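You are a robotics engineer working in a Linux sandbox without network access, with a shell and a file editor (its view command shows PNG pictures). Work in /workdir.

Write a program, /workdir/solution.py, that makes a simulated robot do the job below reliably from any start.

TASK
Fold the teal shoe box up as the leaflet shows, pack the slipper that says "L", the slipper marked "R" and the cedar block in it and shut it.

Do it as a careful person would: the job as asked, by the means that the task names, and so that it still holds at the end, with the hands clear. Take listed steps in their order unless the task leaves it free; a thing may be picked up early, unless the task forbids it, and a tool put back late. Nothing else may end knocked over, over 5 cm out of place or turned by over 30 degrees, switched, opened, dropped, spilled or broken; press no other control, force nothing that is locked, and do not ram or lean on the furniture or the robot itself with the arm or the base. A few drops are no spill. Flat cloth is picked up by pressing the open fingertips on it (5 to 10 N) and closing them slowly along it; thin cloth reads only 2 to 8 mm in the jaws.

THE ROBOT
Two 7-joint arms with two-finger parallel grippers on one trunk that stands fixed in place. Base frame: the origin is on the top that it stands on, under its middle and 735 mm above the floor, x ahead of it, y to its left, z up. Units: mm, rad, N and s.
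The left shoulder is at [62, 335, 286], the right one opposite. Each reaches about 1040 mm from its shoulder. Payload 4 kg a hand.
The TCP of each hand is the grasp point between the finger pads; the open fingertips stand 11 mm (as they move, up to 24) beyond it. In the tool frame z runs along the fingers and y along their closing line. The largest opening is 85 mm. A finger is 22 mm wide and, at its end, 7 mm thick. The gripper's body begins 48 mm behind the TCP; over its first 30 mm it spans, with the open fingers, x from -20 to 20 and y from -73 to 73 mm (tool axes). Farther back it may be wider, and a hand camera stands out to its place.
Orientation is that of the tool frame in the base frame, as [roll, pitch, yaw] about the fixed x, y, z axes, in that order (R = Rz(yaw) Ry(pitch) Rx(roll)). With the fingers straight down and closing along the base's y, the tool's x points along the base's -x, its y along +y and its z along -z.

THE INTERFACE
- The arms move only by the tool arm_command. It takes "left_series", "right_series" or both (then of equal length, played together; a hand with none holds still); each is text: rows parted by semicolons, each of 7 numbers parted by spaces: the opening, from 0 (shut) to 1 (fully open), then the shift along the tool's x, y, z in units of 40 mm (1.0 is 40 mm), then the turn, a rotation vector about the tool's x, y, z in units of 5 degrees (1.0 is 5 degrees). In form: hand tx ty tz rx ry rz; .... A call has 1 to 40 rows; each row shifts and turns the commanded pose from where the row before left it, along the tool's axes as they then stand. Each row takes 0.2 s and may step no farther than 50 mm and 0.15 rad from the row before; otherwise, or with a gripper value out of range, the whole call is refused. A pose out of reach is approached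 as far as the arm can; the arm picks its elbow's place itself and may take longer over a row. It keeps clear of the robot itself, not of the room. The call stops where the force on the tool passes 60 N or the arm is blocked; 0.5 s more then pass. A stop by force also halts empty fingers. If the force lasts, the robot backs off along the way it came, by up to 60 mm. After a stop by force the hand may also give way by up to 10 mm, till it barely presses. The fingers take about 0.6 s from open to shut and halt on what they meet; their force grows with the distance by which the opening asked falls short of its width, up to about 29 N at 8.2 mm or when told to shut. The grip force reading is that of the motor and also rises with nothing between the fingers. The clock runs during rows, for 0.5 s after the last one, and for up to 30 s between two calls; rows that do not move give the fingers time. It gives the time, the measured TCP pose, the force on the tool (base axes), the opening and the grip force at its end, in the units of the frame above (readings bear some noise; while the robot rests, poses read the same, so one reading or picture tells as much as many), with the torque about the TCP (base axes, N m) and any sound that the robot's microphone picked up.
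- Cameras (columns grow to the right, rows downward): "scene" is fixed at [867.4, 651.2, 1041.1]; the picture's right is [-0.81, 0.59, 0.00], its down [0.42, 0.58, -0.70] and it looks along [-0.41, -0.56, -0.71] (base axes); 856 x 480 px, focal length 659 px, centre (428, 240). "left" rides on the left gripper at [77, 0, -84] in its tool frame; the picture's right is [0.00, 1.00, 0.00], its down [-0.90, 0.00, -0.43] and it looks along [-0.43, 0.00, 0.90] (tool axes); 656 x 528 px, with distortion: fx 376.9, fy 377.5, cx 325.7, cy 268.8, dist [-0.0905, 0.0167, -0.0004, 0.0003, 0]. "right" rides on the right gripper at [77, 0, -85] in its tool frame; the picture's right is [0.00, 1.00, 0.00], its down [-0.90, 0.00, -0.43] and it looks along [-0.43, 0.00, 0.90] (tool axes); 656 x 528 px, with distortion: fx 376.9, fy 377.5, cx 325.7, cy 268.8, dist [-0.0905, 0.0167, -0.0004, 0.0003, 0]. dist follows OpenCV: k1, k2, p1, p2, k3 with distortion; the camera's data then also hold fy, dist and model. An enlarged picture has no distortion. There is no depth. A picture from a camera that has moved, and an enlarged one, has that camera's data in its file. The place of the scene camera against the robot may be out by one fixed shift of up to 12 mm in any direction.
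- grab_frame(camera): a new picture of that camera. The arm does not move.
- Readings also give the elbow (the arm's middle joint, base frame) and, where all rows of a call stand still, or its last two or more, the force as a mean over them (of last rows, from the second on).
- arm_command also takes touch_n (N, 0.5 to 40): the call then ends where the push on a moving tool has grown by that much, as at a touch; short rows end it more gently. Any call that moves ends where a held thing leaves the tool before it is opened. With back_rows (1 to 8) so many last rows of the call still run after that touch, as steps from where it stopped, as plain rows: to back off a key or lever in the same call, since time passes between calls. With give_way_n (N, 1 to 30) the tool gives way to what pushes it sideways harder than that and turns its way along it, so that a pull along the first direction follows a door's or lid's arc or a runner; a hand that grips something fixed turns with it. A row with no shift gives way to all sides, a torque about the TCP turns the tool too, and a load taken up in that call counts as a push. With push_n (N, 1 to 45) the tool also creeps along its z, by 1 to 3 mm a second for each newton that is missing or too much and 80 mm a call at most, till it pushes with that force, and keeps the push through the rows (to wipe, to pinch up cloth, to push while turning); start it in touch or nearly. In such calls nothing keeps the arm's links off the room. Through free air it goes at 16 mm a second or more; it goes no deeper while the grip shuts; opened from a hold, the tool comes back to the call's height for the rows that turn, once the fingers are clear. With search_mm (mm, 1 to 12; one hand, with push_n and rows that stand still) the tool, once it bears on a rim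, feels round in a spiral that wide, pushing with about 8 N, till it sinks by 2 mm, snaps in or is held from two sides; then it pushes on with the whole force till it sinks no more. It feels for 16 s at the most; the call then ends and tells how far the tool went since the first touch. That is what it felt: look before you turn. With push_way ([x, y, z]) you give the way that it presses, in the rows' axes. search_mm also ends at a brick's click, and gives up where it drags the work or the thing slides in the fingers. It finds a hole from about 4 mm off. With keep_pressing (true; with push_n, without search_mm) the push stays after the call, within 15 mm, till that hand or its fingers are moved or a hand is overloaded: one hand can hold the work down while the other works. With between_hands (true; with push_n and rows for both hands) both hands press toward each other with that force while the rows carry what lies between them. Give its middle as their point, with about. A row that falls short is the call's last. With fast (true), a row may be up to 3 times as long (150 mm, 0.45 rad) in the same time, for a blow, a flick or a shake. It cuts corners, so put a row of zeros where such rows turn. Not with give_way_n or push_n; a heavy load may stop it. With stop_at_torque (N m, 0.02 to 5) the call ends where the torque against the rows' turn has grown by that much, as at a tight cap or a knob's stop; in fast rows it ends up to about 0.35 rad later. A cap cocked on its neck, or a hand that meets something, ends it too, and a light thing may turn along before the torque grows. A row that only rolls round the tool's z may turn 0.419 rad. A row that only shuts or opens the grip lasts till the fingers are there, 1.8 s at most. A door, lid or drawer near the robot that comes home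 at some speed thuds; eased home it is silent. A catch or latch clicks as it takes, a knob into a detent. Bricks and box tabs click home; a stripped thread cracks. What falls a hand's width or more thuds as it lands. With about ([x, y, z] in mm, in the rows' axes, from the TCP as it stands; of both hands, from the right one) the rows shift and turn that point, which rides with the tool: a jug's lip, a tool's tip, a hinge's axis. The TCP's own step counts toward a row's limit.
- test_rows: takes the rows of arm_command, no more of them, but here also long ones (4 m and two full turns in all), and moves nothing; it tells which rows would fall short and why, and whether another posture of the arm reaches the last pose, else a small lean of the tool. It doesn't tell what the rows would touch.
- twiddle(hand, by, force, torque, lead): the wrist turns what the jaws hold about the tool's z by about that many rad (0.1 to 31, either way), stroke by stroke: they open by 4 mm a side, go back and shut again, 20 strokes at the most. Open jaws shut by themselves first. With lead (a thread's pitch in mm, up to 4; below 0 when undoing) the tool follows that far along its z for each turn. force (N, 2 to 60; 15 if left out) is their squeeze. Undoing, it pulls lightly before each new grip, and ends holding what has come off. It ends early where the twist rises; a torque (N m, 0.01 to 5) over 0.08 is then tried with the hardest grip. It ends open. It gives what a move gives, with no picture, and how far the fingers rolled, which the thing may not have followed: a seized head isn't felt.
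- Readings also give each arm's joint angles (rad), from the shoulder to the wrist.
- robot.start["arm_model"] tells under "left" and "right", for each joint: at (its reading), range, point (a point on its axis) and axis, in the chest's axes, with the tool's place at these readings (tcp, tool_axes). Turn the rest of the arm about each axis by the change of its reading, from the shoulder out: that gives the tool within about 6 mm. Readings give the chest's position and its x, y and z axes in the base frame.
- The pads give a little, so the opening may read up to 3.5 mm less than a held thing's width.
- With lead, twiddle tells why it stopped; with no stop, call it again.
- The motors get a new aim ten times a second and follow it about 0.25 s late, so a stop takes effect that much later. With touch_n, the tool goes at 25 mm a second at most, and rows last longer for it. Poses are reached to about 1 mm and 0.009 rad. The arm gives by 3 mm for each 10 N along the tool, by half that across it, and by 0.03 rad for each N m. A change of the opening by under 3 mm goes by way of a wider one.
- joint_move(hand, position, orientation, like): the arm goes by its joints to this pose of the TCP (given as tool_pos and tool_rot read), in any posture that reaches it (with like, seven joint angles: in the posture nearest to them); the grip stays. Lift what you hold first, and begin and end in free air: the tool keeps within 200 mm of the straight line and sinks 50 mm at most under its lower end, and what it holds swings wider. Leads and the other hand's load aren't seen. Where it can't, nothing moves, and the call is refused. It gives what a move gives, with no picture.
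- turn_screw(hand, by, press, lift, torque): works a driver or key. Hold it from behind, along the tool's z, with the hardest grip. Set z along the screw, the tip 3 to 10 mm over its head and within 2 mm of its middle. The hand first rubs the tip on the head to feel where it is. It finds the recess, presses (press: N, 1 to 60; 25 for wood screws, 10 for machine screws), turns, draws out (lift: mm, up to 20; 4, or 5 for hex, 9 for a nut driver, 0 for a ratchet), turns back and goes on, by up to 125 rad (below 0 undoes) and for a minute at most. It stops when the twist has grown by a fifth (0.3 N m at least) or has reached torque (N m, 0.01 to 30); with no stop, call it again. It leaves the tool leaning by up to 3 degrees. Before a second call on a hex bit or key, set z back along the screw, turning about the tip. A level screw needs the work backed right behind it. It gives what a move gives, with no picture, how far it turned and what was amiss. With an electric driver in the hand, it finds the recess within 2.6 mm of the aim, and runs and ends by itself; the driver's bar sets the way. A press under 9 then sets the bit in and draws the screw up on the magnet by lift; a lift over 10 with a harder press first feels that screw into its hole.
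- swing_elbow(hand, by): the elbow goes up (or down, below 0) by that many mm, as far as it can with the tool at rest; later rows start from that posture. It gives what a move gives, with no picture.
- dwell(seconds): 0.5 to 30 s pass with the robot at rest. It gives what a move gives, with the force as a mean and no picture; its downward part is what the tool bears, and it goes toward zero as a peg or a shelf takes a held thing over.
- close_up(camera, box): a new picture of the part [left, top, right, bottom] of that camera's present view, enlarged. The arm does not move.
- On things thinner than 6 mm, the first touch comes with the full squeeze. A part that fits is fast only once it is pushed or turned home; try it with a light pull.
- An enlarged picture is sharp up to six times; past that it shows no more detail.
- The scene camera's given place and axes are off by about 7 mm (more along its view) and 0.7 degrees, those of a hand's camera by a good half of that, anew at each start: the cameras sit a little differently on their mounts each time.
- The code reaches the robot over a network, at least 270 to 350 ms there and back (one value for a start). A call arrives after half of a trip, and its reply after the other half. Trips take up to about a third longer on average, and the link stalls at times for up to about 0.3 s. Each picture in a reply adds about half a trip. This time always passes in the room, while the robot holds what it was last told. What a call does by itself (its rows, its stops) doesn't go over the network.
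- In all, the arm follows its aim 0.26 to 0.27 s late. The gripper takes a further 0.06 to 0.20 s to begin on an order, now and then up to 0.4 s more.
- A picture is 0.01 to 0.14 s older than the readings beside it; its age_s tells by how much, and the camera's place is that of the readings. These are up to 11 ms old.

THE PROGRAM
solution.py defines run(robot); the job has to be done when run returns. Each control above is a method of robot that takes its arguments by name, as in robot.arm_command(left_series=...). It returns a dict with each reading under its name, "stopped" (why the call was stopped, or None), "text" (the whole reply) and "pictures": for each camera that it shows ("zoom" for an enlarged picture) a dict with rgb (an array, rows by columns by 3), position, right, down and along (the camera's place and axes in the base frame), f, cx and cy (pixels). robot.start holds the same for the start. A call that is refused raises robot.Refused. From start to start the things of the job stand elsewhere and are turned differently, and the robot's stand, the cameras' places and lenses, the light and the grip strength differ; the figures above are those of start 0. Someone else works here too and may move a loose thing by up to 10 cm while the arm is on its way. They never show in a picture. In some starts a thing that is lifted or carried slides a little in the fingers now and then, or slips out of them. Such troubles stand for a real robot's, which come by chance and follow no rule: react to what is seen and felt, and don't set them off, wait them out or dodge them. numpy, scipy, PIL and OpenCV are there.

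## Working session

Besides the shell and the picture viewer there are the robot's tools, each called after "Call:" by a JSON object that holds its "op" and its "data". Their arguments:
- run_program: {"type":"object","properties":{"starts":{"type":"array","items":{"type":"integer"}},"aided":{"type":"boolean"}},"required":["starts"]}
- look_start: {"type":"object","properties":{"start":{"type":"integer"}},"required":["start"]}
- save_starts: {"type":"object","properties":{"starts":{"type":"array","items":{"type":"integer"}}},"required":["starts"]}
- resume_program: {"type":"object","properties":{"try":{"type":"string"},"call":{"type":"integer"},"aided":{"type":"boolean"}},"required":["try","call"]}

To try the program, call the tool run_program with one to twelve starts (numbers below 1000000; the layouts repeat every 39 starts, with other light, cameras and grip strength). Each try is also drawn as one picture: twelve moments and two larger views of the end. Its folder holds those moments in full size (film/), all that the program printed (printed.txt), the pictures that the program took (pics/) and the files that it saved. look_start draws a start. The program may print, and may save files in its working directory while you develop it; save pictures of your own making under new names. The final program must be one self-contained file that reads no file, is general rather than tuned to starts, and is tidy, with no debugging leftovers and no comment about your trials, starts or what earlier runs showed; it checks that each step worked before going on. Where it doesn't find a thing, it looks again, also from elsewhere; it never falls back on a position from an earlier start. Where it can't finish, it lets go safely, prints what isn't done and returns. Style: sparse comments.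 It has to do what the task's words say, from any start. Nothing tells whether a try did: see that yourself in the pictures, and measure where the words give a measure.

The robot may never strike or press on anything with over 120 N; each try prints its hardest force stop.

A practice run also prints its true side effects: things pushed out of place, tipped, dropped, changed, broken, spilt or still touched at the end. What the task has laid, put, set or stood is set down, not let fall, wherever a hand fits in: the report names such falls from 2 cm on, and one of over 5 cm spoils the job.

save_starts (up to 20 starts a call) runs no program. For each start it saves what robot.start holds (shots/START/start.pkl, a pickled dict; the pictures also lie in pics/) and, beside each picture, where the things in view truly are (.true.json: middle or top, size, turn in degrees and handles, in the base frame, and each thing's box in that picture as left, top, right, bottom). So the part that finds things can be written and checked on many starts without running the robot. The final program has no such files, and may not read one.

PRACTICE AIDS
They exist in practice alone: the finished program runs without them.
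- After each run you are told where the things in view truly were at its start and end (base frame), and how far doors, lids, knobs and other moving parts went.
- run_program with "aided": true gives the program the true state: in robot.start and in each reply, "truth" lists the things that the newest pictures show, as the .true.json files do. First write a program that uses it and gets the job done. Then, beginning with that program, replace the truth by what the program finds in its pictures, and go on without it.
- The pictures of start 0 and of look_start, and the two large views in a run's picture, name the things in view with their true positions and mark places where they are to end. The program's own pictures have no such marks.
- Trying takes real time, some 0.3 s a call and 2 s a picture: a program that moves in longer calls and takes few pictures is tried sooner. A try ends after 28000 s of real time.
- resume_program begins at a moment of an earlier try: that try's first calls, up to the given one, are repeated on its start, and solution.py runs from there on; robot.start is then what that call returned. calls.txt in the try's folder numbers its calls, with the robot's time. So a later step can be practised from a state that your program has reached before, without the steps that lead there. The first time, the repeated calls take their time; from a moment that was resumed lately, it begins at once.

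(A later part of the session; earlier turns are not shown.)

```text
truly, parts that move: teal shoe box front wall turns from 90 (shut) to 0 (open) degrees: 0 at the start, 0 to 162.1 on the way, 89.5 at the end; teal shoe box right front ear turns from 90 (shut) to 0 (open) degrees: -0 at the start, -78.8 to 167.5 on the way, 89.6 at the end; teal shoe box right outer wall turns from 90 (shut) to 0 (open) degrees: 0 at the start, 0 to 90.2 on the way, 89.6 at the end; teal shoe box right wall top turns from 90 (shut) to 0 (open) degrees: 0 at the start, 0 to 155.9 on the way, 94.8 at the end; teal shoe box left front ear turns from 90 (shut) to 0 (open) degrees: -0 at the start, -78.8 to 167.6 on the way, 89.6 at the end; teal shoe box right inner wall turns from 90 (shut) to 0 (open) degrees: 0 at the start, 0 to 104.8 on the way, 84.7 at the end; teal shoe box left outer wall turns from 90 (shut) to 0 (open) degrees: 0 at the start, 0 to 90 on the way, 89.7 at the end; teal shoe box back wall turns from 90 (shut) to 0 (open) degrees: -0 at the start, -0.4 to 91.8 on the way, 87.8 at the end
The box is folded, packed and shut.

start 45: the program ran to its end; ended at 847 s after 379 calls; force stops 0; side effects: none; picture: runs/068_start45/film.png
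truly, at the start (base frame, mm): teal shoe box middle [340.0, 126.0, 2.0], turned 91.0 degrees; slipper middle [228.0, 494.0, 25.0], turned 135.0 degrees; teal shoe box inside top [336.0, 126.0, 3.0], turned 91.0 degrees; slipper middle [295.0, 559.0, 25.0], turned 132.0 degrees; cedar block middle [168.0, 624.0, 17.0], turned 48.0 degrees; teal shoe box left outer wall middle [343.0, -19.0, 2.0], turned to 0.0 degrees (shut 90.0, open 0.0); teal shoe box left front ear middle [452.0, -10.0, 2.0], turned to -0.0 degrees (shut 90.0, open 0.0); teal shoe box left wall top middle [344.0, -59.0, 2.0], turned to 0.0 degrees (shut 90.0, open 0.0); teal shoe box front wall middle [450.0, 129.0, 2.0], turned to 0.0 degrees (shut 90.0, open 0.0); teal shoe box left inner wall middle [345.0, -98.0, 2.0], turned to 0.0 degrees (shut 90.0, open 0.0); teal shoe box left back ear middle [234.0, -15.0, 2.0], turned to 0.0 degrees (shut 90.0, open 0.0); teal shoe box back wall middle [229.0, 123.0, 2.0], turned to -0.0 degrees (shut 90.0, open 0.0); white work board middle [230.0, 559.0, 4.0], turned 44.0 degrees; teal shoe box right outer wall middle [336.0, 271.0, 2.0], turned to 0.0 degrees (shut 90.0, open 0.0); teal shoe box right front ear middle [446.0, 267.0, 2.0], turned to 0.0 degrees (shut 90.0, open 0.0); teal shoe box left lid wing middle [122.0, -4.0, 2.0], turned to 0.0 degrees (shut 90.0, open 0.0)
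truly, at the end (base frame, mm): teal shoe box right wall top middle [321.0, 44.0, 74.0], turned to 94.2 degrees (shut 90.0, open 0.0); teal shoe box right lid wing middle [319.0, 37.0, 44.0], turned to 88.2 degrees (shut 90.0, open 0.0); teal shoe box right outer wall middle [321.0, 48.0, 38.0], turned to 89.7 degrees (shut 90.0, open 0.0); teal shoe box right inner wall middle [321.0, 41.0, 38.0], turned to 86.1 degrees (shut 90.0, open 0.0); teal shoe box lid middle [328.0, -61.0, 72.0], turned to 93.1 degrees (shut 90.0, open 0.0); teal shoe box left wall top middle [341.0, -165.0, 74.0], turned to 94.1 degrees (shut 90.0, open 0.0); teal shoe box front wall middle [405.0, -53.0, 38.0], turned to 89.3 degrees (shut 90.0, open 0.0); teal shoe box tuck flap middle [401.0, -54.0, 37.0], turned to 86.4 degrees (shut 90.0, open 0.0); teal shoe box left lid wing middle [338.0, -158.0, 44.0], turned to 88.2 degrees (shut 90.0, open 0.0); teal shoe box left inner wall middle [341.0, -162.0, 38.0], turned to 86.3 degrees (shut 90.0, open 0.0); teal shoe box left outer wall middle [341.0, -168.0, 38.0], turned to 89.7 degrees (shut 90.0, open 0.0); teal shoe box left front ear middle [381.0, -161.0, 37.0], turned to 89.6 degrees (shut 90.0, open 0.0); teal shoe box back wall middle [257.0, -68.0, 38.0], turned to 88.7 degrees (shut 90.0, open 0.0)
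truly, parts that move: teal shoe box left outer wall turns from 90 (shut) to 0 (open) degrees: 0 at the start, 0 to 90.3 on the way, 89.7 at the end; teal shoe box left front ear turns from 90 (shut) to 0 (open) degrees: -0 at the start, -78.8 to 167.5 on the way, 89.6 at the end; teal shoe box left wall top turns from 90 (shut) to 0 (open) degrees: 0 at the start, 0 to 154.7 on the way, 94.1 at the end; teal shoe box front wall turns from 90 (shut) to 0 (open) degrees: 0 at the start, 0 to 162.2 on the way, 89.3 at the end; teal shoe box left inner wall turns from 90 (shut) to 0 (open) degrees: 0 at the start, 0 to 110.1 on the way, 86.3 at the end; teal shoe box left back ear turns from 90 (shut) to 0 (open) degrees: 0 at the start, 0 to 169.2 on the way, 89.6 at the end; teal shoe box back wall turns from 90 (shut) to 0 (open) degrees: -0 at the start, -0.3 to 91.8 on the way, 88.7 at the end; teal shoe box right outer wall turns from 90 (shut) to 0 (open) degrees: 0 at the start, 0 to 90.3 on the way, 89.7 at the end
cedar block: it is not between the fingers
The box is folded, packed and shut.

start 40: the program ran to its end; ended at 815 s after 343 calls; force stops 0; side effects: none; picture: runs/068_start40/film.png
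truly, at the start (base frame, mm): teal shoe box middle [216.0, 119.0, 2.0], turned 122.0 degrees; slipper middle [240.0, 579.0, 25.0], turned -20.0 degrees; teal shoe box inside top [213.0, 117.0, 3.0], turned 122.0 degrees; slipper middle [206.0, 492.0, 25.0], turned -23.0 degrees; cedar block middle [349.0, 487.0, 17.0], turned -107.0 degrees; teal shoe box left front ear middle [382.0, 60.0, 2.0], turned to -0.0 degrees (shut 90.0, open 0.0); teal shoe box left outer wall middle [293.0, -4.0, 2.0], turned to 0.0 degrees (shut 90.0, open 0.0); teal shoe box left wall top middle [315.0, -37.0, 2.0], turned to 0.0 degrees (shut 90.0, open 0.0); teal shoe box left inner wall middle [336.0, -71.0, 2.0], turned to 0.0 degrees (shut 90.0, open 0.0); white work board middle [265.0, 519.0, 4.0], turned -111.0 degrees; teal shoe box front wall middle [309.0, 178.0, 2.0], turned to 0.0 degrees (shut 90.0, open 0.0); teal shoe box left back ear middle [198.0, -57.0, 2.0], turned to 0.0 degrees (shut 90.0, open 0.0); teal shoe box back wall middle [122.0, 60.0, 2.0], turned to -0.0 degrees (shut 90.0, open 0.0); teal shoe box right front ear middle [235.0, 295.0, 2.0], turned to -0.0 degrees (shut 90.0, open 0.0); teal shoe box left lid wing middle [96.0, -104.0, 2.0], turned to 0.0 degrees (shut 90.0, open 0.0); teal shoe box right outer wall middle [139.0, 242.0, 2.0], turned to 0.0 degrees (shut 90.0, open 0.0)
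truly, at the end (base frame, mm): teal shoe box right wall top middle [322.0, 46.0, 74.0], turned to 94.8 degrees (shut 90.0, open 0.0); teal shoe box right lid wing middle [319.0, 38.0, 44.0], turned to 89.2 degrees (shut 90.0, open 0.0); teal shoe box right front ear middle [362.0, 49.0, 38.0], turned to 89.6 degrees (shut 90.0, open 0.0); teal shoe box right outer wall middle [321.0, 49.0, 38.0], turned to 89.6 degrees (shut 90.0, open 0.0); teal shoe box right inner wall middle [322.0, 42.0, 38.0], turned to 84.7 degrees (shut 90.0, open 0.0); teal shoe box lid middle [326.0, -59.0, 72.0], turned to 94.0 degrees (shut 90.0, open 0.0); teal shoe box left wall top middle [339.0, -164.0, 74.0], turned to 94.8 degrees (shut 90.0, open 0.0); teal shoe box front wall middle [405.0, -53.0, 38.0], turned to 88.5 degrees (shut 90.0, open 0.0); teal shoe box tuck flap middle [400.0, -53.0, 37.0], turned to 85.3 degrees (shut 90.0, open 0.0); teal shoe box left lid wing middle [335.0, -157.0, 44.0], turned to 88.8 degrees (shut 90.0, open 0.0); teal shoe box left inner wall middle [339.0, -160.0, 38.0], turned to 85.1 degrees (shut 90.0, open 0.0); teal shoe box left outer wall middle [340.0, -167.0, 38.0], turned to 89.7 degrees (shut 90.0, open 0.0); teal shoe box left front ear middle [380.0, -160.0, 38.0], turned to 89.6 degrees (shut 90.0, open 0.0); teal shoe box back wall middle [255.0, -66.0, 38.0], turned to 87.8 degrees (shut 90.0, open 0.0)
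truly, parts that move: teal shoe box left front ear turns from 90 (shut) to 0 (open) degrees: -0 at the start, -78.9 to 167 on the way, 89.6 at the end; teal shoe box left outer wall turns from 90 (shut) to 0 (open) degrees: 0 at the start, 0 to 90.3 on the way, 89.7 at the end; teal shoe box left wall top turns from 90 (shut) to 0 (open) degrees: 0 at the start, 0 to 155.4 on the way, 94.8 at the end; teal shoe box left inner wall turns from 90 (shut) to 0 (open) degrees: 0 at the start, 0 to 99.2 on the way, 85.1 at the end; teal shoe box front wall turns from 90 (shut) to 0 (open) degrees: 0 at the start, 0 to 162.1 on the way, 88.5 at the end; teal shoe box left back ear turns from 90 (shut) to 0 (open) degrees: 0 at the start, 0 to 170.3 on the way, 89.6 at the end; teal shoe box back wall turns from 90 (shut) to 0 (open) degrees: -0 at the start, -0.3 to 91.8 on the way, 87.8 at the end; teal shoe box right front ear turns from 90 (shut) to 0 (open) degrees: -0 at the start, -78.9 to 167.7 on the way, 89.6 at the end
The box is folded, packed and shut.

start 41: the program ran to its end; ended at 779 s after 340 calls; force stops 0; side effects: none; picture: runs/068_start41/film.png
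truly, at the start (base frame, mm): teal shoe box middle [270.0, 136.0, 2.0], turned 84.0 degrees; slipper middle [215.0, 577.0, 25.0], turned -160.0 degrees; teal shoe box inside top [266.0, 136.0, 3.0], turned 84.0 degrees; slipper middle [184.0, 666.0, 25.0], turned -163.0 degrees; cedar block middle [72.0, 577.0, 17.0], turned 113.0 degrees; teal shoe box left front ear middle [365.0, -14.0, 2.0], turned to -0.0 degrees (shut 90.0, open 0.0); white work board middle [157.0, 607.0, 4.0], turned 109.0 degrees; teal shoe box front wall middle [380.0, 124.0, 2.0], turned to 0.0 degrees (shut 90.0, open 0.0); teal shoe box left outer wall middle [255.0, -9.0, 2.0], turned to 0.0 degrees (shut 90.0, open 0.0); teal shoe box left wall top middle [251.0, -48.0, 2.0], turned to 0.0 degrees (shut 90.0, open 0.0); teal shoe box left inner wall middle [247.0, -87.0, 2.0], turned to 0.0 degrees (shut 90.0, open 0.0); teal shoe box left back ear middle [147.0, 9.0, 2.0], turned to 0.0 degrees (shut 90.0, open 0.0); teal shoe box right front ear middle [393.0, 262.0, 2.0], turned to -0.0 degrees (shut 90.0, open 0.0); teal shoe box back wall middle [160.0, 147.0, 2.0], turned to -0.0 degrees (shut 90.0, open 0.0); teal shoe box right outer wall middle [285.0, 280.0, 2.0], turned to 0.0 degrees (shut 90.0, open 0.0)
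truly, at the end (base frame, mm): teal shoe box right wall top middle [321.0, 45.0, 74.0], turned to 94.7 degrees (shut 90.0, open 0.0); teal shoe box right lid wing middle [319.0, 37.0, 44.0], turned to 89.0 degrees (shut 90.0, open 0.0); teal shoe box right outer wall middle [321.0, 48.0, 38.0], turned to 89.6 degrees (shut 90.0, open 0.0); teal shoe box right inner wall middle [322.0, 41.0, 38.0], turned to 85.0 degrees (shut 90.0, open 0.0); teal shoe box lid middle [328.0, -60.0, 72.0], turned to 93.6 degrees (shut 90.0, open 0.0); teal shoe box left wall top middle [341.0, -165.0, 74.0], turned to 94.8 degrees (shut 90.0, open 0.0); teal shoe box front wall middle [405.0, -53.0, 38.0], turned to 89.2 degrees (shut 90.0, open 0.0); teal shoe box tuck flap middle [401.0, -53.0, 37.0], turned to 85.8 degrees (shut 90.0, open 0.0); teal shoe box left lid wing middle [338.0, -158.0, 44.0], turned to 88.6 degrees (shut 90.0, open 0.0); teal shoe box left inner wall middle [341.0, -161.0, 38.0], turned to 85.2 degrees (shut 90.0, open 0.0); teal shoe box left outer wall middle [342.0, -168.0, 38.0], turned to 89.7 degrees (shut 90.0, open 0.0); teal shoe box left front ear middle [382.0, -161.0, 37.0], turned to 89.6 degrees (shut 90.0, open 0.0); teal shoe box back wall middle [257.0, -67.0, 38.0], turned to 88.2 degrees (shut 90.0, open 0.0)
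truly, parts that move: teal shoe box left front ear turns from 90 (shut) to 0 (open) degrees: -0 at the start, -78.8 to 167.4 on the way, 89.6 at the end; teal shoe box front wall turns from 90 (shut) to 0 (open) degrees: 0 at the start, 0 to 162.2 on the way, 89.2 at the end; teal shoe box left outer wall turns from 90 (shut) to 0 (open) degrees: 0 at the start, 0 to 90.3 on the way, 89.7 at the end; teal shoe box left wall top turns from 90 (shut) to 0 (open) degrees: 0 at the start, 0 to 154.6 on the way, 94.8 at the end; teal shoe box left inner wall turns from 90 (shut) to 0 (open) degrees: 0 at the start, 0 to 101.2 on the way, 85.2 at the end; teal shoe box left back ear turns from 90 (shut) to 0 (open) degrees: 0 at the start, 0 to 169.7 on the way, 89.6 at the end; teal shoe box right front ear turns from 90 (shut) to 0 (open) degrees: -0 at the start, -78.8 to 167.3 on the way, 89.6 at the end; teal shoe box back wall turns from 90 (shut) to 0 (open) degrees: -0 at the start, -0.3 to 91.8 on the way, 88.2 at the end
The box is folded, packed and shut.

start 60: the program ran to its end; ended at 966 s after 398 calls; force stops 0; side effects: slipper was let fall 5 cm into its place; picture: runs/068_start60/film.png
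truly, at the start (base frame, mm): teal shoe box middle [267.0, -248.0, 2.0], turned 121.0 degrees; slipper middle [234.0, 179.0, 25.0], turned 80.0 degrees; teal shoe box inside top [264.0, -250.0, 3.0], turned 121.0 degrees; slipper middle [326.0, 161.0, 25.0], turned 77.0 degrees; cedar block middle [306.0, 302.0, 17.0], turned -7.0 degrees; teal shoe box front wall middle [361.0, -191.0, 2.0], turned to 0.0 degrees (shut 90.0, open 0.0); teal shoe box left front ear middle [433.0, -310.0, 2.0], turned to -0.0 degrees (shut 90.0, open 0.0); teal shoe box right front ear middle [288.0, -73.0, 2.0], turned to -0.0 degrees (shut 90.0, open 0.0); teal shoe box left outer wall middle [343.0, -372.0, 2.0], turned to 0.0 degrees (shut 90.0, open 0.0); teal shoe box right outer wall middle [191.0, -125.0, 2.0], turned to 0.0 degrees (shut 90.0, open 0.0); white work board middle [289.0, 214.0, 4.0], turned -11.0 degrees; teal shoe box left wall top middle [364.0, -406.0, 2.0], turned to 0.0 degrees (shut 90.0, open 0.0); teal shoe box right wall top middle [171.0, -91.0, 2.0], turned to 0.0 degrees (shut 90.0, open 0.0); teal shoe box left inner wall middle [384.0, -440.0, 2.0], turned to 0.0 degrees (shut 90.0, open 0.0); teal shoe box back wall middle [173.0, -306.0, 2.0], turned to -0.0 degrees (shut 90.0, open 0.0); teal shoe box right inner wall middle [150.0, -57.0, 2.0], turned to 0.0 degrees (shut 90.0, open 0.0)
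truly, at the end (base frame, mm): teal shoe box middle [381.0, -197.0, 2.0], turned 70.0 degrees; slipper middle [273.0, 176.0, 25.0], turned 90.0 degrees; teal shoe box inside top [377.0, -195.0, 3.0], turned 70.0 degrees; slipper middle [337.0, 159.0, 25.0], turned 70.0 degrees; cedar block middle [306.0, 302.0, 17.0], turned -7.0 degrees; teal shoe box right lid wing middle [342.0, -50.0, 148.0], turned to 0.1 degrees (shut 90.0, open 0.0); teal shoe box left lid wing middle [257.0, -285.0, 148.0], turned to -1.4 degrees (shut 90.0, open 0.0); white work board middle [289.0, 214.0, 4.0], turned -11.0 degrees; teal shoe box left wall top middle [345.0, -296.0, 74.0], turned to 94.4 degrees (shut 90.0, open 0.0); teal shoe box tuck flap middle [290.0, -164.0, 251.0], turned to 0.0 degrees (shut 90.0, open 0.0); teal shoe box left front ear middle [384.0, -310.0, 38.0], turned to 89.6 degrees (shut 90.0, open 0.0); teal shoe box left outer wall middle [344.0, -299.0, 38.0], turned to 89.6 degrees (shut 90.0, open 0.0); teal shoe box left inner wall middle [347.0, -293.0, 38.0], turned to 85.8 degrees (shut 90.0, open 0.0); teal shoe box right wall top middle [416.0, -98.0, 74.0], turned to 94.8 degrees (shut 90.0, open 0.0); teal shoe box left back ear middle [305.0, -281.0, 39.0], turned to 89.6 degrees (shut 90.0, open 0.0); teal shoe box lid middle [300.0, -168.0, 146.0], turned to -0.8 degrees (shut 90.0, open 0.0)
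truly, parts that move: teal shoe box front wall turns from 90 (shut) to 0 (open) degrees: 0 at the start, 0 to 162.1 on the way, 87.9 at the end; teal shoe box left front ear turns from 90 (shut) to 0 (open) degrees: -0 at the start, -78.9 to 167.4 on the way, 89.6 at the end; teal shoe box right front ear turns from 90 (shut) to 0 (open) degrees: -0 at the start, -78.9 to 165 on the way, 89.6 at the end; teal shoe box left outer wall turns from 90 (shut) to 0 (open) degrees: 0 at the start, 0 to 90.1 on the way, 89.6 at the end; teal shoe box right outer wall turns from 90 (shut) to 0 (open) degrees: 0 at the start, 0 to 90.3 on the way, 89.7 at the end; teal shoe box left wall top turns from 90 (shut) to 0 (open) degrees: 0 at the start, 0 to 156.2 on the way, 94.4 at the end; teal shoe box right wall top turns from 90 (shut) to 0 (open) degrees: 0 at the start, 0 to 155.7 on the way, 94.8 at the end; teal shoe box left inner wall turns from 90 (shut) to 0 (open) degrees: 0 at the start, 0 to 110.2 on the way, 85.8 at the end
slipper L: it slipped out of the fingers
slipper L: a hand met something on its way down
slipper L: a hand met something on its way down
slipper L: a hand met something on its way down
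slipper L: a hand met something on its way down
slipper L: a hand met something on its way down
slipper L: a hand met something on its way down
Stopped, as 7 attempts have failed. Not done: slipper L, slipper R, cedar block, tuck flap, shutting the lid.

start 61: the program ran to its end; ended at 849 s after 371 calls; force stops 0; side effects: none; picture: runs/068_start61/film.png
truly, at the start (base frame, mm): teal shoe box middle [258.0, 83.0, 2.0], turned 110.0 degrees; slipper middle [151.0, 548.0, 25.0], turned -167.0 degrees; teal shoe box inside top [255.0, 82.0, 3.0], turned 110.0 degrees; slipper middle [131.0, 640.0, 25.0], turned -170.0 degrees; cedar block middle [9.0, 566.0, 17.0], turned 106.0 degrees; teal shoe box left front ear middle [408.0, -10.0, 2.0], turned to -0.0 degrees (shut 90.0, open 0.0); teal shoe box front wall middle [362.0, 121.0, 2.0], turned to 0.0 degrees (shut 90.0, open 0.0); teal shoe box left outer wall middle [308.0, -53.0, 2.0], turned to 0.0 degrees (shut 90.0, open 0.0); teal shoe box left wall top middle [321.0, -91.0, 2.0], turned to 0.0 degrees (shut 90.0, open 0.0); teal shoe box left inner wall middle [335.0, -128.0, 2.0], turned to 0.0 degrees (shut 90.0, open 0.0); teal shoe box left back ear middle [203.0, -84.0, 2.0], turned to 0.0 degrees (shut 90.0, open 0.0); teal shoe box back wall middle [154.0, 46.0, 2.0], turned to -0.0 degrees (shut 90.0, open 0.0); teal shoe box right front ear middle [314.0, 251.0, 2.0], turned to -0.0 degrees (shut 90.0, open 0.0); white work board middle [97.0, 585.0, 4.0], turned 102.0 degrees; teal shoe box right outer wall middle [209.0, 220.0, 2.0], turned to 0.0 degrees (shut 90.0, open 0.0); teal shoe box right wall top middle [196.0, 257.0, 2.0], turned to 0.0 degrees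 (shut 90.0, open 0.0)
truly, at the end (base frame, mm): teal shoe box right wall top middle [323.0, 42.0, 74.0], turned to 94.6 degrees (shut 90.0, open 0.0); teal shoe box right lid wing middle [320.0, 34.0, 44.0], turned to 88.9 degrees (shut 90.0, open 0.0); teal shoe box right outer wall middle [323.0, 45.0, 38.0], turned to 89.7 degrees (shut 90.0, open 0.0); teal shoe box right inner wall middle [323.0, 38.0, 38.0], turned to 85.0 degrees (shut 90.0, open 0.0); teal shoe box left wall top middle [340.0, -168.0, 74.0], turned to 94.8 degrees (shut 90.0, open 0.0); teal shoe box lid middle [327.0, -63.0, 72.0], turned to 94.3 degrees (shut 90.0, open 0.0); teal shoe box left lid wing middle [335.0, -160.0, 44.0], turned to 89.2 degrees (shut 90.0, open 0.0); teal shoe box front wall middle [405.0, -57.0, 38.0], turned to 89.6 degrees (shut 90.0, open 0.0); teal shoe box tuck flap middle [400.0, -57.0, 37.0], turned to 85.1 degrees (shut 90.0, open 0.0); teal shoe box left inner wall middle [340.0, -164.0, 38.0], turned to 84.7 degrees (shut 90.0, open 0.0); teal shoe box left outer wall middle [340.0, -171.0, 38.0], turned to 89.6 degrees (shut 90.0, open 0.0); teal shoe box left front ear middle [380.0, -164.0, 37.0], turned to 89.6 degrees (shut 90.0, open 0.0); teal shoe box back wall middle [256.0, -69.0, 38.0], turned to 87.5 degrees (shut 90.0, open 0.0)
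truly, parts that move: teal shoe box left front ear turns from 90 (shut) to 0 (open) degrees: -0 at the start, -78.8 to 166.4 on the way, 89.6 at the end; teal shoe box front wall turns from 90 (shut) to 0 (open) degrees: 0 at the start, 0 to 162.5 on the way, 89.6 at the end; teal shoe box left outer wall turns from 90 (shut) to 0 (open) degrees: 0 at the start, 0 to 90.1 on the way, 89.6 at the end; teal shoe box left wall top turns from 90 (shut) to 0 (open) degrees: 0 at the start, 0 to 155.8 on the way, 94.8 at the end; teal shoe box left inner wall turns from 90 (shut) to 0 (open) degrees: 0 at the start, 0 to 108.3 on the way, 84.7 at the end; teal shoe box left back ear turns from 90 (shut) to 0 (open) degrees: 0 at the start, 0 to 170.5 on the way, 89.6 at the end; teal shoe box back wall turns from 90 (shut) to 0 (open) degrees: -0 at the start, -0.3 to 91.3 on the way, 87.5 at the end; teal shoe box right front ear turns from 90 (shut) to 0 (open) degrees: -0 at the start, -78.8 to 167.7 on the way, 89.6 at the end
cedar block: it is not between the fingers
The box is folded, packed and shut.

start 73: the program ran to its end; ended at 835 s after 342 calls; force stops 0; side effects: none; picture: runs/068_start73/film.png
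truly, at the start (base frame, mm): teal shoe box middle [331.0, -258.0, 2.0], turned 118.0 degrees; slipper middle [351.0, 246.0, 25.0], turned -85.0 degrees; teal shoe box inside top [328.0, -260.0, 3.0], turned 118.0 degrees; slipper middle [258.0, 240.0, 25.0], turned -88.0 degrees; cedar block middle [313.0, 108.0, 17.0], turned -172.0 degrees; teal shoe box front wall middle [429.0, -206.0, 2.0], turned to 0.0 degrees (shut 90.0, open 0.0); teal shoe box left front ear middle [493.0, -329.0, 2.0], turned to -0.0 degrees (shut 90.0, open 0.0); teal shoe box left outer wall middle [399.0, -386.0, 2.0], turned to 0.0 degrees (shut 90.0, open 0.0); teal shoe box left wall top middle [418.0, -421.0, 2.0], turned to 0.0 degrees (shut 90.0, open 0.0); white work board middle [308.0, 198.0, 4.0], turned -176.0 degrees; teal shoe box right front ear middle [363.0, -84.0, 2.0], turned to -0.0 degrees (shut 90.0, open 0.0); teal shoe box left inner wall middle [436.0, -456.0, 2.0], turned to 0.0 degrees (shut 90.0, open 0.0); teal shoe box right outer wall middle [263.0, -130.0, 2.0], turned to 0.0 degrees (shut 90.0, open 0.0); teal shoe box back wall middle [233.0, -309.0, 2.0], turned to -0.0 degrees (shut 90.0, open 0.0); teal shoe box left back ear middle [299.0, -431.0, 2.0], turned to 0.0 degrees (shut 90.0, open 0.0); teal shoe box right wall top middle [245.0, -94.0, 2.0], turned to 0.0 degrees (shut 90.0, open 0.0)
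truly, at the end (base frame, mm): teal shoe box left wall top middle [346.0, -226.0, 74.0], turned to 94.7 degrees (shut 90.0, open 0.0); teal shoe box right wall top middle [325.0, -16.0, 74.0], turned to 94.7 degrees (shut 90.0, open 0.0); teal shoe box left lid wing middle [343.0, -218.0, 44.0], turned to 89.1 degrees (shut 90.0, open 0.0); teal shoe box right lid wing middle [323.0, -24.0, 44.0], turned to 89.1 degrees (shut 90.0, open 0.0); teal shoe box right front ear middle [365.0, -12.0, 37.0], turned to 89.6 degrees (shut 90.0, open 0.0); teal shoe box left outer wall middle [346.0, -229.0, 38.0], turned to 89.6 degrees (shut 90.0, open 0.0); teal shoe box right outer wall middle [324.0, -13.0, 38.0], turned to 89.7 degrees (shut 90.0, open 0.0); teal shoe box left inner wall middle [346.0, -222.0, 38.0], turned to 84.7 degrees (shut 90.0, open 0.0); teal shoe box right inner wall middle [325.0, -20.0, 38.0], turned to 84.7 degrees (shut 90.0, open 0.0); teal shoe box lid middle [333.0, -121.0, 72.0], turned to 92.6 degrees (shut 90.0, open 0.0); teal shoe box front wall middle [409.0, -114.0, 38.0], turned to 89.6 degrees (shut 90.0, open 0.0); teal shoe box tuck flap middle [405.0, -114.0, 37.0], turned to 86.9 degrees (shut 90.0, open 0.0); teal shoe box back wall middle [261.0, -129.0, 38.0], turned to 89.2 degrees (shut 90.0, open 0.0); white work board middle [308.0, 198.0, 4.0], turned -176.0 degrees
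truly, parts that move: teal shoe box front wall turns from 90 (shut) to 0 (open) degrees: 0 at the start, 0 to 162.2 on the way, 89.6 at the end; teal shoe box left front ear turns from 90 (shut) to 0 (open) degrees: -0 at the start, -78.8 to 167.5 on the way, 89.6 at the end; teal shoe box left outer wall turns from 90 (shut) to 0 (open) degrees: 0 at the start, 0 to 89.8 on the way, 89.6 at the end; teal shoe box left wall top turns from 90 (shut) to 0 (open) degrees: 0 at the start, 0 to 156.1 on the way, 94.7 at the end; teal shoe box right front ear turns from 90 (shut) to 0 (open) degrees: -0 at the start, -78.8 to 162.9 on the way, 89.6 at the end; teal shoe box left inner wall turns from 90 (shut) to 0 (open) degrees: 0 at the start, 0 to 103.6 on the way, 84.7 at the end; teal shoe box right outer wall turns from 90 (shut) to 0 (open) degrees: 0 at the start, 0 to 90.2 on the way, 89.7 at the end; teal shoe box back wall turns from 90 (shut) to 0 (open) degrees: -0 at the start, -0.2 to 90.4 on the way, 89.2 at the end
The box is folded, packed and shut.

start 77: the program ran to its end; ended at 798 s after 353 calls; force stops 0; side effects: none; picture: runs/068_start77/film.png
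truly, at the start (base frame, mm): teal shoe box middle [231.0, 127.0, 2.0], turned 70.0 degrees; slipper middle [189.0, 602.0, 25.0], turned -16.0 degrees; teal shoe box inside top [227.0, 128.0, 3.0], turned 70.0 degrees; slipper middle [162.0, 513.0, 25.0], turned -19.0 degrees; cedar block middle [304.0, 517.0, 17.0], turned -103.0 degrees; teal shoe box front wall middle [335.0, 89.0, 2.0], turned to 0.0 degrees (shut 90.0, open 0.0); teal shoe box left front ear middle [287.0, -41.0, 2.0], turned to -0.0 degrees (shut 90.0, open 0.0); teal shoe box left outer wall middle [182.0, -10.0, 2.0], turned to 0.0 degrees (shut 90.0, open 0.0); teal shoe box right front ear middle [381.0, 220.0, 2.0], turned to -0.0 degrees (shut 90.0, open 0.0); teal shoe box left wall top middle [169.0, -47.0, 2.0], turned to 0.0 degrees (shut 90.0, open 0.0); white work board middle [218.0, 544.0, 4.0], turned -107.0 degrees; teal shoe box left inner wall middle [155.0, -84.0, 2.0], turned to 0.0 degrees (shut 90.0, open 0.0); teal shoe box right outer wall middle [280.0, 263.0, 2.0], turned to 0.0 degrees (shut 90.0, open 0.0); teal shoe box back wall middle [127.0, 164.0, 2.0], turned to -0.0 degrees (shut 90.0, open 0.0); teal shoe box left back ear middle [82.0, 33.0, 2.0], turned to 0.0 degrees (shut 90.0, open 0.0); teal shoe box right wall top middle [294.0, 300.0, 2.0], turned to 0.0 degrees (shut 90.0, open 0.0)
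truly, at the end (base frame, mm): teal shoe box right wall top middle [283.0, 43.0, 74.0], turned to 94.6 degrees (shut 90.0, open 0.0); teal shoe box right lid wing middle [281.0, 35.0, 44.0], turned to 89.0 degrees (shut 90.0, open 0.0); teal shoe box right outer wall middle [282.0, 46.0, 38.0], turned to 89.7 degrees (shut 90.0, open 0.0); teal shoe box right inner wall middle [283.0, 39.0, 38.0], turned to 85.0 degrees (shut 90.0, open 0.0); teal shoe box lid middle [298.0, -61.0, 72.0], turned to 93.6 degrees (shut 90.0, open 0.0); teal shoe box left wall top middle [320.0, -164.0, 74.0], turned to 94.8 degrees (shut 90.0, open 0.0); teal shoe box front wall middle [374.0, -47.0, 38.0], turned to 89.7 degrees (shut 90.0, open 0.0); teal shoe box tuck flap middle [370.0, -48.0, 37.0], turned to 85.8 degrees (shut 90.0, open 0.0); teal shoe box left lid wing middle [316.0, -157.0, 44.0], turned to 89.2 degrees (shut 90.0, open 0.0); teal shoe box left inner wall middle [319.0, -160.0, 38.0], turned to 84.7 degrees (shut 90.0, open 0.0); teal shoe box left outer wall middle [321.0, -167.0, 38.0], turned to 89.6 degrees (shut 90.0, open 0.0); teal shoe box back wall middle [227.0, -74.0, 38.0], turned to 88.2 degrees (shut 90.0, open 0.0)
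truly, parts that move: teal shoe box front wall turns from 90 (shut) to 0 (open) degrees: 0 at the start, 0 to 162.4 on the way, 89.7 at the end; teal shoe box left front ear turns from 90 (shut) to 0 (open) degrees: -0 at the start, -78.8 to 167.7 on the way, 89.6 at the end; teal shoe box left outer wall turns from 90 (shut) to 0 (open) degrees: 0 at the start, -0.1 to 90 on the way, 89.6 at the end; teal shoe box right front ear turns from 90 (shut) to 0 (open) degrees: -0 at the start, -78.8 to 167.8 on the way, 89.6 at the end; teal shoe box left wall top turns from 90 (shut) to 0 (open) degrees: 0 at the start, 0 to 155.8 on the way, 94.8 at the end; teal shoe box left inner wall turns from 90 (shut) to 0 (open) degrees: 0 at the start, 0 to 99.6 on the way, 84.7 at the end; teal shoe box right outer wall turns from 90 (shut) to 0 (open) degrees: 0 at the start, -0.1 to 90.2 on the way, 89.7 at the end; teal shoe box back wall turns from 90 (shut) to 0 (open) degrees: -0 at the start, -1.2 to 91.8 on the way, 88.2 at the end
The box is folded, packed and shut.

start 95: the program ran to its end; ended at 910 s after 406 calls; force stops 0; side effects: none; picture: runs/068_start95/film.png
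truly, at the start (base frame, mm): teal shoe box middle [198.0, 70.0, 2.0], turned 101.0 degrees; slipper middle [126.0, 545.0, 25.0], turned 67.0 degrees; teal shoe box inside top [194.0, 69.0, 3.0], turned 101.0 degrees; slipper middle [211.0, 507.0, 25.0], turned 64.0 degrees; cedar block middle [223.0, 649.0, 17.0], turned -20.0 degrees; teal shoe box left front ear middle [332.0, -45.0, 2.0], turned to -0.0 degrees (shut 90.0, open 0.0); teal shoe box front wall middle [306.0, 91.0, 2.0], turned to 0.0 degrees (shut 90.0, open 0.0); white work board middle [187.0, 567.0, 4.0], turned -24.0 degrees; teal shoe box left outer wall middle [226.0, -72.0, 2.0], turned to 0.0 degrees (shut 90.0, open 0.0); teal shoe box left wall top middle [234.0, -111.0, 2.0], turned to 0.0 degrees (shut 90.0, open 0.0); teal shoe box right front ear middle [278.0, 227.0, 2.0], turned to -0.0 degrees (shut 90.0, open 0.0); teal shoe box left inner wall middle [241.0, -150.0, 2.0], turned to 0.0 degrees (shut 90.0, open 0.0); teal shoe box right outer wall middle [170.0, 212.0, 2.0], turned to 0.0 degrees (shut 90.0, open 0.0); teal shoe box left back ear middle [118.0, -87.0, 2.0], turned to 0.0 degrees (shut 90.0, open 0.0); teal shoe box back wall middle [89.0, 48.0, 2.0], turned to -0.0 degrees (shut 90.0, open 0.0); teal shoe box right wall top middle [162.0, 251.0, 2.0], turned to 0.0 degrees (shut 90.0, open 0.0)
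truly, at the end (base frame, mm): teal shoe box right wall top middle [264.0, 66.0, 74.0], turned to 94.8 degrees (shut 90.0, open 0.0); teal shoe box right lid wing middle [262.0, 58.0, 44.0], turned to 88.5 degrees (shut 90.0, open 0.0); teal shoe box right front ear middle [303.0, 77.0, 37.0], turned to 89.6 degrees (shut 90.0, open 0.0); teal shoe box right outer wall middle [263.0, 70.0, 38.0], turned to 89.7 degrees (shut 90.0, open 0.0); teal shoe box right inner wall middle [265.0, 63.0, 38.0], turned to 85.3 degrees (shut 90.0, open 0.0); teal shoe box left wall top middle [318.0, -137.0, 74.0], turned to 94.7 degrees (shut 90.0, open 0.0); teal shoe box lid middle [287.0, -37.0, 72.0], turned to 94.1 degrees (shut 90.0, open 0.0); teal shoe box front wall middle [363.0, -16.0, 38.0], turned to 89.5 degrees (shut 90.0, open 0.0); teal shoe box left lid wing middle [312.0, -131.0, 44.0], turned to 89.1 degrees (shut 90.0, open 0.0); teal shoe box tuck flap middle [358.0, -18.0, 37.0], turned to 85.2 degrees (shut 90.0, open 0.0); teal shoe box left inner wall middle [317.0, -133.0, 38.0], turned to 84.7 degrees (shut 90.0, open 0.0); teal shoe box left outer wall middle [319.0, -140.0, 38.0], turned to 89.6 degrees (shut 90.0, open 0.0); teal shoe box left front ear middle [357.0, -127.0, 37.0], turned to 89.6 degrees (shut 90.0, open 0.0); teal shoe box back wall middle [218.0, -55.0, 38.0], turned to 87.7 degrees (shut 90.0, open 0.0)
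truly, parts that move: teal shoe box left front ear turns from 90 (shut) to 0 (open) degrees: -0 at the start, -78.8 to 167.4 on the way, 89.6 at the end; teal shoe box front wall turns from 90 (shut) to 0 (open) degrees: 0 at the start, 0 to 162.6 on the way, 89.5 at the end; teal shoe box left outer wall turns from 90 (shut) to 0 (open) degrees: 0 at the start, 0 to 90 on the way, 89.6 at the end; teal shoe box left wall top turns from 90 (shut) to 0 (open) degrees: 0 at the start, 0 to 156 on the way, 94.7 at the end; teal shoe box right front ear turns from 90 (shut) to 0 (open) degrees: -0 at the start, -78.8 to 167.3 on the way, 89.6 at the end; teal shoe box left inner wall turns from 90 (shut) to 0 (open) degrees: 0 at the start, 0 to 100.4 on the way, 84.7 at the end; teal shoe box right outer wall turns from 90 (shut) to 0 (open) degrees: 0 at the start, 0 to 90.3 on the way, 89.7 at the end; teal shoe box left back ear turns from 90 (shut) to 0 (open) degrees: 0 at the start, 0 to 170 on the way, 89.6 at the end
slipper R: it slipped out of the fingers
The box is folded, packed and shut.

start 96: the program ran to its end; ended at 809 s after 348 calls; force stops 0; side effects: none; picture: runs/068_start96/film.png
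truly, at the start (base frame, mm): teal shoe box middle [227.0, -268.0, 2.0], turned 101.0 degrees; slipper middle [346.0, 289.0, 25.0], turned -107.0 degrees; teal shoe box inside top [224.0, -269.0, 3.0], turned 101.0 degrees; slipper middle [257.0, 318.0, 25.0], turned -110.0 degrees; cedar block middle [260.0, 176.0, 17.0], turned 166.0 degrees; teal shoe box front wall middle [336.0, -247.0, 2.0], turned to 0.0 degrees (shut 90.0, open 0.0); teal shoe box right front ear middle [308.0, -111.0, 2.0], turned to -0.0 degrees (shut 90.0, open 0.0); white work board middle [288.0, 261.0, 4.0], turned 162.0 degrees; teal shoe box left front ear middle [361.0, -383.0, 2.0], turned to -0.0 degrees (shut 90.0, open 0.0); teal shoe box right outer wall middle [199.0, -126.0, 2.0], turned to 0.0 degrees (shut 90.0, open 0.0); teal shoe box right wall top middle [192.0, -87.0, 2.0], turned to 0.0 degrees (shut 90.0, open 0.0); teal shoe box right inner wall middle [184.0, -48.0, 2.0], turned to 0.0 degrees (shut 90.0, open 0.0); teal shoe box left outer wall middle [256.0, -410.0, 2.0], turned to 0.0 degrees (shut 90.0, open 0.0); teal shoe box left wall top middle [263.0, -449.0, 2.0], turned to 0.0 degrees (shut 90.0, open 0.0); teal shoe box back wall middle [119.0, -290.0, 2.0], turned to -0.0 degrees (shut 90.0, open 0.0); teal shoe box right back ear middle [93.0, -153.0, 2.0], turned to 0.0 degrees (shut 90.0, open 0.0)
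truly, at the end (base frame, mm): teal shoe box middle [354.0, -124.0, 2.0], turned 94.0 degrees; teal shoe box left wall top middle [360.0, -229.0, 74.0], turned to 94.7 degrees (shut 90.0, open 0.0); teal shoe box right wall top middle [347.0, -19.0, 74.0], turned to 94.7 degrees (shut 90.0, open 0.0); teal shoe box left lid wing middle [354.0, -222.0, 44.0], turned to 88.8 degrees (shut 90.0, open 0.0); teal shoe box right lid wing middle [342.0, -27.0, 44.0], turned to 88.9 degrees (shut 90.0, open 0.0); teal shoe box left front ear middle [402.0, -226.0, 38.0], turned to 89.6 degrees (shut 90.0, open 0.0); teal shoe box right front ear middle [389.0, -16.0, 38.0], turned to 89.6 degrees (shut 90.0, open 0.0); teal shoe box left outer wall middle [360.0, -232.0, 38.0], turned to 89.6 degrees (shut 90.0, open 0.0); teal shoe box right outer wall middle [347.0, -16.0, 38.0], turned to 89.6 degrees (shut 90.0, open 0.0); teal shoe box left inner wall middle [360.0, -225.0, 38.0], turned to 85.0 degrees (shut 90.0, open 0.0); teal shoe box right inner wall middle [347.0, -22.0, 38.0], turned to 85.0 degrees (shut 90.0, open 0.0); teal shoe box lid middle [347.0, -124.0, 72.0], turned to 95.7 degrees (shut 90.0, open 0.0); teal shoe box front wall middle [429.0, -119.0, 38.0], turned to 87.2 degrees (shut 90.0, open 0.0); teal shoe box tuck flap middle [422.0, -120.0, 37.0], turned to 83.5 degrees (shut 90.0, open 0.0); teal shoe box back wall middle [277.0, -129.0, 38.0], turned to 86.1 degrees (shut 90.0, open 0.0); white work board middle [288.0, 261.0, 4.0], turned 162.0 degrees
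truly, parts that move: teal shoe box front wall turns from 90 (shut) to 0 (open) degrees: 0 at the start, 0 to 161.6 on the way, 87.2 at the end; teal shoe box right front ear turns from 90 (shut) to 0 (open) degrees: -0 at the start, -78.2 to 168.4 on the way, 89.6 at the end; teal shoe box left front ear turns from 90 (shut) to 0 (open) degrees: -0 at the start, -78.2 to 167.4 on the way, 89.6 at the end; teal shoe box right outer wall turns from 90 (shut) to 0 (open) degrees: 0 at the start, 0 to 90.3 on the way, 89.6 at the end; teal shoe box right wall top turns from 90 (shut) to 0 (open) degrees: 0 at the start, 0 to 156.3 on the way, 94.7 at the end; teal shoe box right inner wall turns from 90 (shut) to 0 (open) degrees: 0 at the start, 0 to 101.3 on the way, 85 at the end; teal shoe box left outer wall turns from 90 (shut) to 0 (open) degrees: 0 at the start, 0 to 90 on the way, 89.6 at the end; teal shoe box left wall top turns from 90 (shut) to 0 (open) degrees: 0 at the start, 0 to 155.9 on the way, 94.7 at the end
shutting the lid: the left hand cannot get to its place
The box is folded, packed and shut.
```

```bash
cd /workdir && ls && cp -r src old/src6 && wc -l src/* && cat runs/068_start60/log.txt | tail -120
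```

```text
F.sh
K.sh
L.sh
P.sh
S.sh
T.sh
X.sh
chk.py
dev
ed.py
fake.py
fitk.py
last.sh
mk.py
mont.py
off.py
old
pics
rect.py
replay.py
runs
shots
solution.py
src
start0
tab.py
top.py
  167 src/a_core.py
  192 src/b_arm.py
   98 src/c_blank.py
  182 src/d_see.py
  154 src/e_plan.py
  300 src/f_bench.py
  791 src/g_steps.py
   79 src/h_main.py
 1963 total
#12 calibrated s0.97 [ 1.  -2.2 -0.5 -0.3 -0.1 -0.2] [-1.7 -2.2  5.6 -0.5  0.1  0.3]
#14 things L(234,177,77.7) e(2,0,2) R(325,159,78.9) e(2,-0,-2) k(304,301,-6.7) e(2,1,-0)
#14 survey (267,-249,31.5) err(-0.1,-0.7,0.5)
#14 37s FRONT WALL 
#40   look s1.00 (265,-253,30.9) err(0.4,0.2,-0.1) front=5/5
#40 107s FRONT WALL 1
#64   look s0.99 (262,-257,30.2) err(-0.3,-0.4,0.2) front=89/89 fe+=-40/-40 fe-=-40/-40
#68 edge 433
#68 180s BACK EARS 
#82   look s0.99 (263,-258,30.4) err(-0.0,0.1,0.4) be+=89/88 be-=88/88
#82 213s FRONT EARS 
#97   look s1.00 (263,-258,30.6) err(0.0,-0.2,-0.4) fe+=87/85
#97 255s FRONT EARS 
#112   look s1.00 (262,-260,30.7) err(-0.2,-0.8,-0.3) fe-=87/87
#112 286s INNER SIDE WALLS 
#126   look s0.91 (261,-259,30.8) err(-0.3,-1.4,-0.2) front=88/87 o+=8/0 t+=10/82 i+=80/7 t-=80/82 i-=8/5
#126 319s OUTER SIDE WALLS 
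#143   look s1.00 (261,-258,31.0) err(-0.4,-0.0,0.0) o+=15/17 t+=73/73 i+=7/4
#143 361s OUTER SIDE WALLS 
#160   look s1.00 (261,-259,31.1) err(-0.0,-0.5,0.1) o-=15/17 t-=72/75 i-=7/3
#160 SHIFT to (375,-195,-20.0)
#172   look s1.00 (375,-196,-19.7) err(0.4,-0.5,0.3) front=90/90
#172 430s BACK AND SIDE WALLS 
#206 >> act,seat heard: click, click
#219 >> act,seat heard: click, click
#227   look s0.97 (381,-197,-19.5) err(0.3,-0.2,0.5) front=88/88 back=84/86 fe+=90/90 be+=90/90 o+=90/90 t+=90/95 i+=90/86 fe-=90/90 be-=90/90 o-=90/90 t-=90/94 i-=90/86
#230   look s0.96 (380,-197,-19.5) err(-1.5,-0.2,0.5) in 0 0
#230 574s SLIPPER L 
#238 >> act stopped in row 10 (right hand): the held thing left the tool; the commanded pose is now the measured one
#238 PRINT slipper L: it slipped out of the fingers @act:1637
#246   look s0.97 (380,-197,-19.7) err(-0.6,-0.4,0.3) in 2 0
#256 stray L(274,174,87.5) e(2,1,3) R(325,159,78.9) e(1,-2,-3) k(304,301,-6.7) e(2,1,-0) in box [-225.2  313.3    8. ] tilt 0 [(array([-226.8,  315.2,   25. ]), 0), (array([-170.6,  318.3,   25. ]), 0)]
#256 631s SLIPPER L 1
#260 PRINT slipper L: a hand met something on its way down @act:1630,pick:1661,lower:879
#269   look s0.96 (380,-197,-19.7) err(-0.5,-0.3,0.3) in 0 0
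#279 stray L(273,173,87.6) e(3,0,2) R(325,159,78.9) e(2,-1,-3) k(304,301,-6.7) e(2,1,-0) in box [-225.9  312.6    8. ] tilt 0 [(array([-226.9,  315. ,   25. ]), 0), (array([-171. ,  319.1,   25. ]), 0)]
#279 685s SLIPPER L 2
#283 PRINT slipper L: a hand met something on its way down @act:1630,pick:1661,lower:879
#292   look s0.96 (380,-197,-19.7) err(-0.5,-0.2,0.3) in 0 0
#302 stray L(273,174,88.0) e(2,-0,2) R(325,159,78.9) e(2,-2,-4) k(304,301,-6.7) e(2,1,-0) in box [-226.1  312.8    8. ] tilt 0 [(array([-226.7,  315.1,   25. ]), 0), (array([-169.9,  319.5,   25. ]), 0)]
#302 740s SLIPPER L 3
#306 PRINT slipper L: a hand met something on its way down @act:1630,pick:1661,lower:879
#315   look s0.97 (380,-197,-19.7) err(-0.5,-0.3,0.3) in 0 0
#325 stray L(273,174,87.9) e(2,-0,2) R(325,159,78.9) e(3,-3,-4) k(304,301,-6.7) e(2,1,-0) in box [-226.2  313.2    8. ] tilt 0 [(array([-226.8,  315.2,   25. ]), 0), (array([-169. ,  319.9,   25. ]), 0)]
#325 795s SLIPPER L 4
#329 PRINT slipper L: a hand met something on its way down @act:1630,pick:1661,lower:879
#338   look s0.97 (381,-197,-19.6) err(-0.4,-0.1,0.4) in 1 0
#348 stray L(273,174,87.7) e(2,0,2) R(325,159,78.9) e(3,-4,-5) k(304,301,-6.7) e(2,1,-0) in box [-225.7  313.     8. ] tilt 0 [(array([-226.7,  315.1,   25. ]), 0), (array([-167.9,  320.2,   25. ]), 0)]
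#348 850s SLIPPER L 5
#352 PRINT slipper L: a hand met something on its way down @act:1630,pick:1661,lower:879
#361   look s0.96 (380,-197,-19.7) err(-0.8,-0.3,0.3) in 0 0
#371 stray L(272,174,88.4) e(2,-1,2) R(325,159,78.9) e(2,-8,-6) k(304,301,-6.7) e(2,1,-0) in box [-226.3  312.6    8. ] tilt 0 [(array([-226.5,  315.1,   25. ]), 0), (array([-164.6,  320.2,   25. ]), 0)]
#371 905s SLIPPER L 6
#375 PRINT slipper L: a hand met something on its way down @act:1630,pick:1661,lower:879
#384   look s0.97 (381,-197,-19.7) err(-0.4,-0.3,0.3) in 3 0
#394 stray L(271,174,89.9) e(2,-2,0) R(325,159,78.9) e(2,-12,-9) k(304,301,-6.7) e(2,1,-0) in box [-227.9  312.2    8. ] tilt 0 [(array([-227.1,  315. ,   25. ]), 0), (array([-161.1,  320.6,   25. ]), 0)]
#394 PRINT Stopped, as 7 attempts have failed. Not done: slipper L, slipper R, cedar block, tuck flap, shutting the lid. @carry_out:1931
#398 end 966s cpu 23
```

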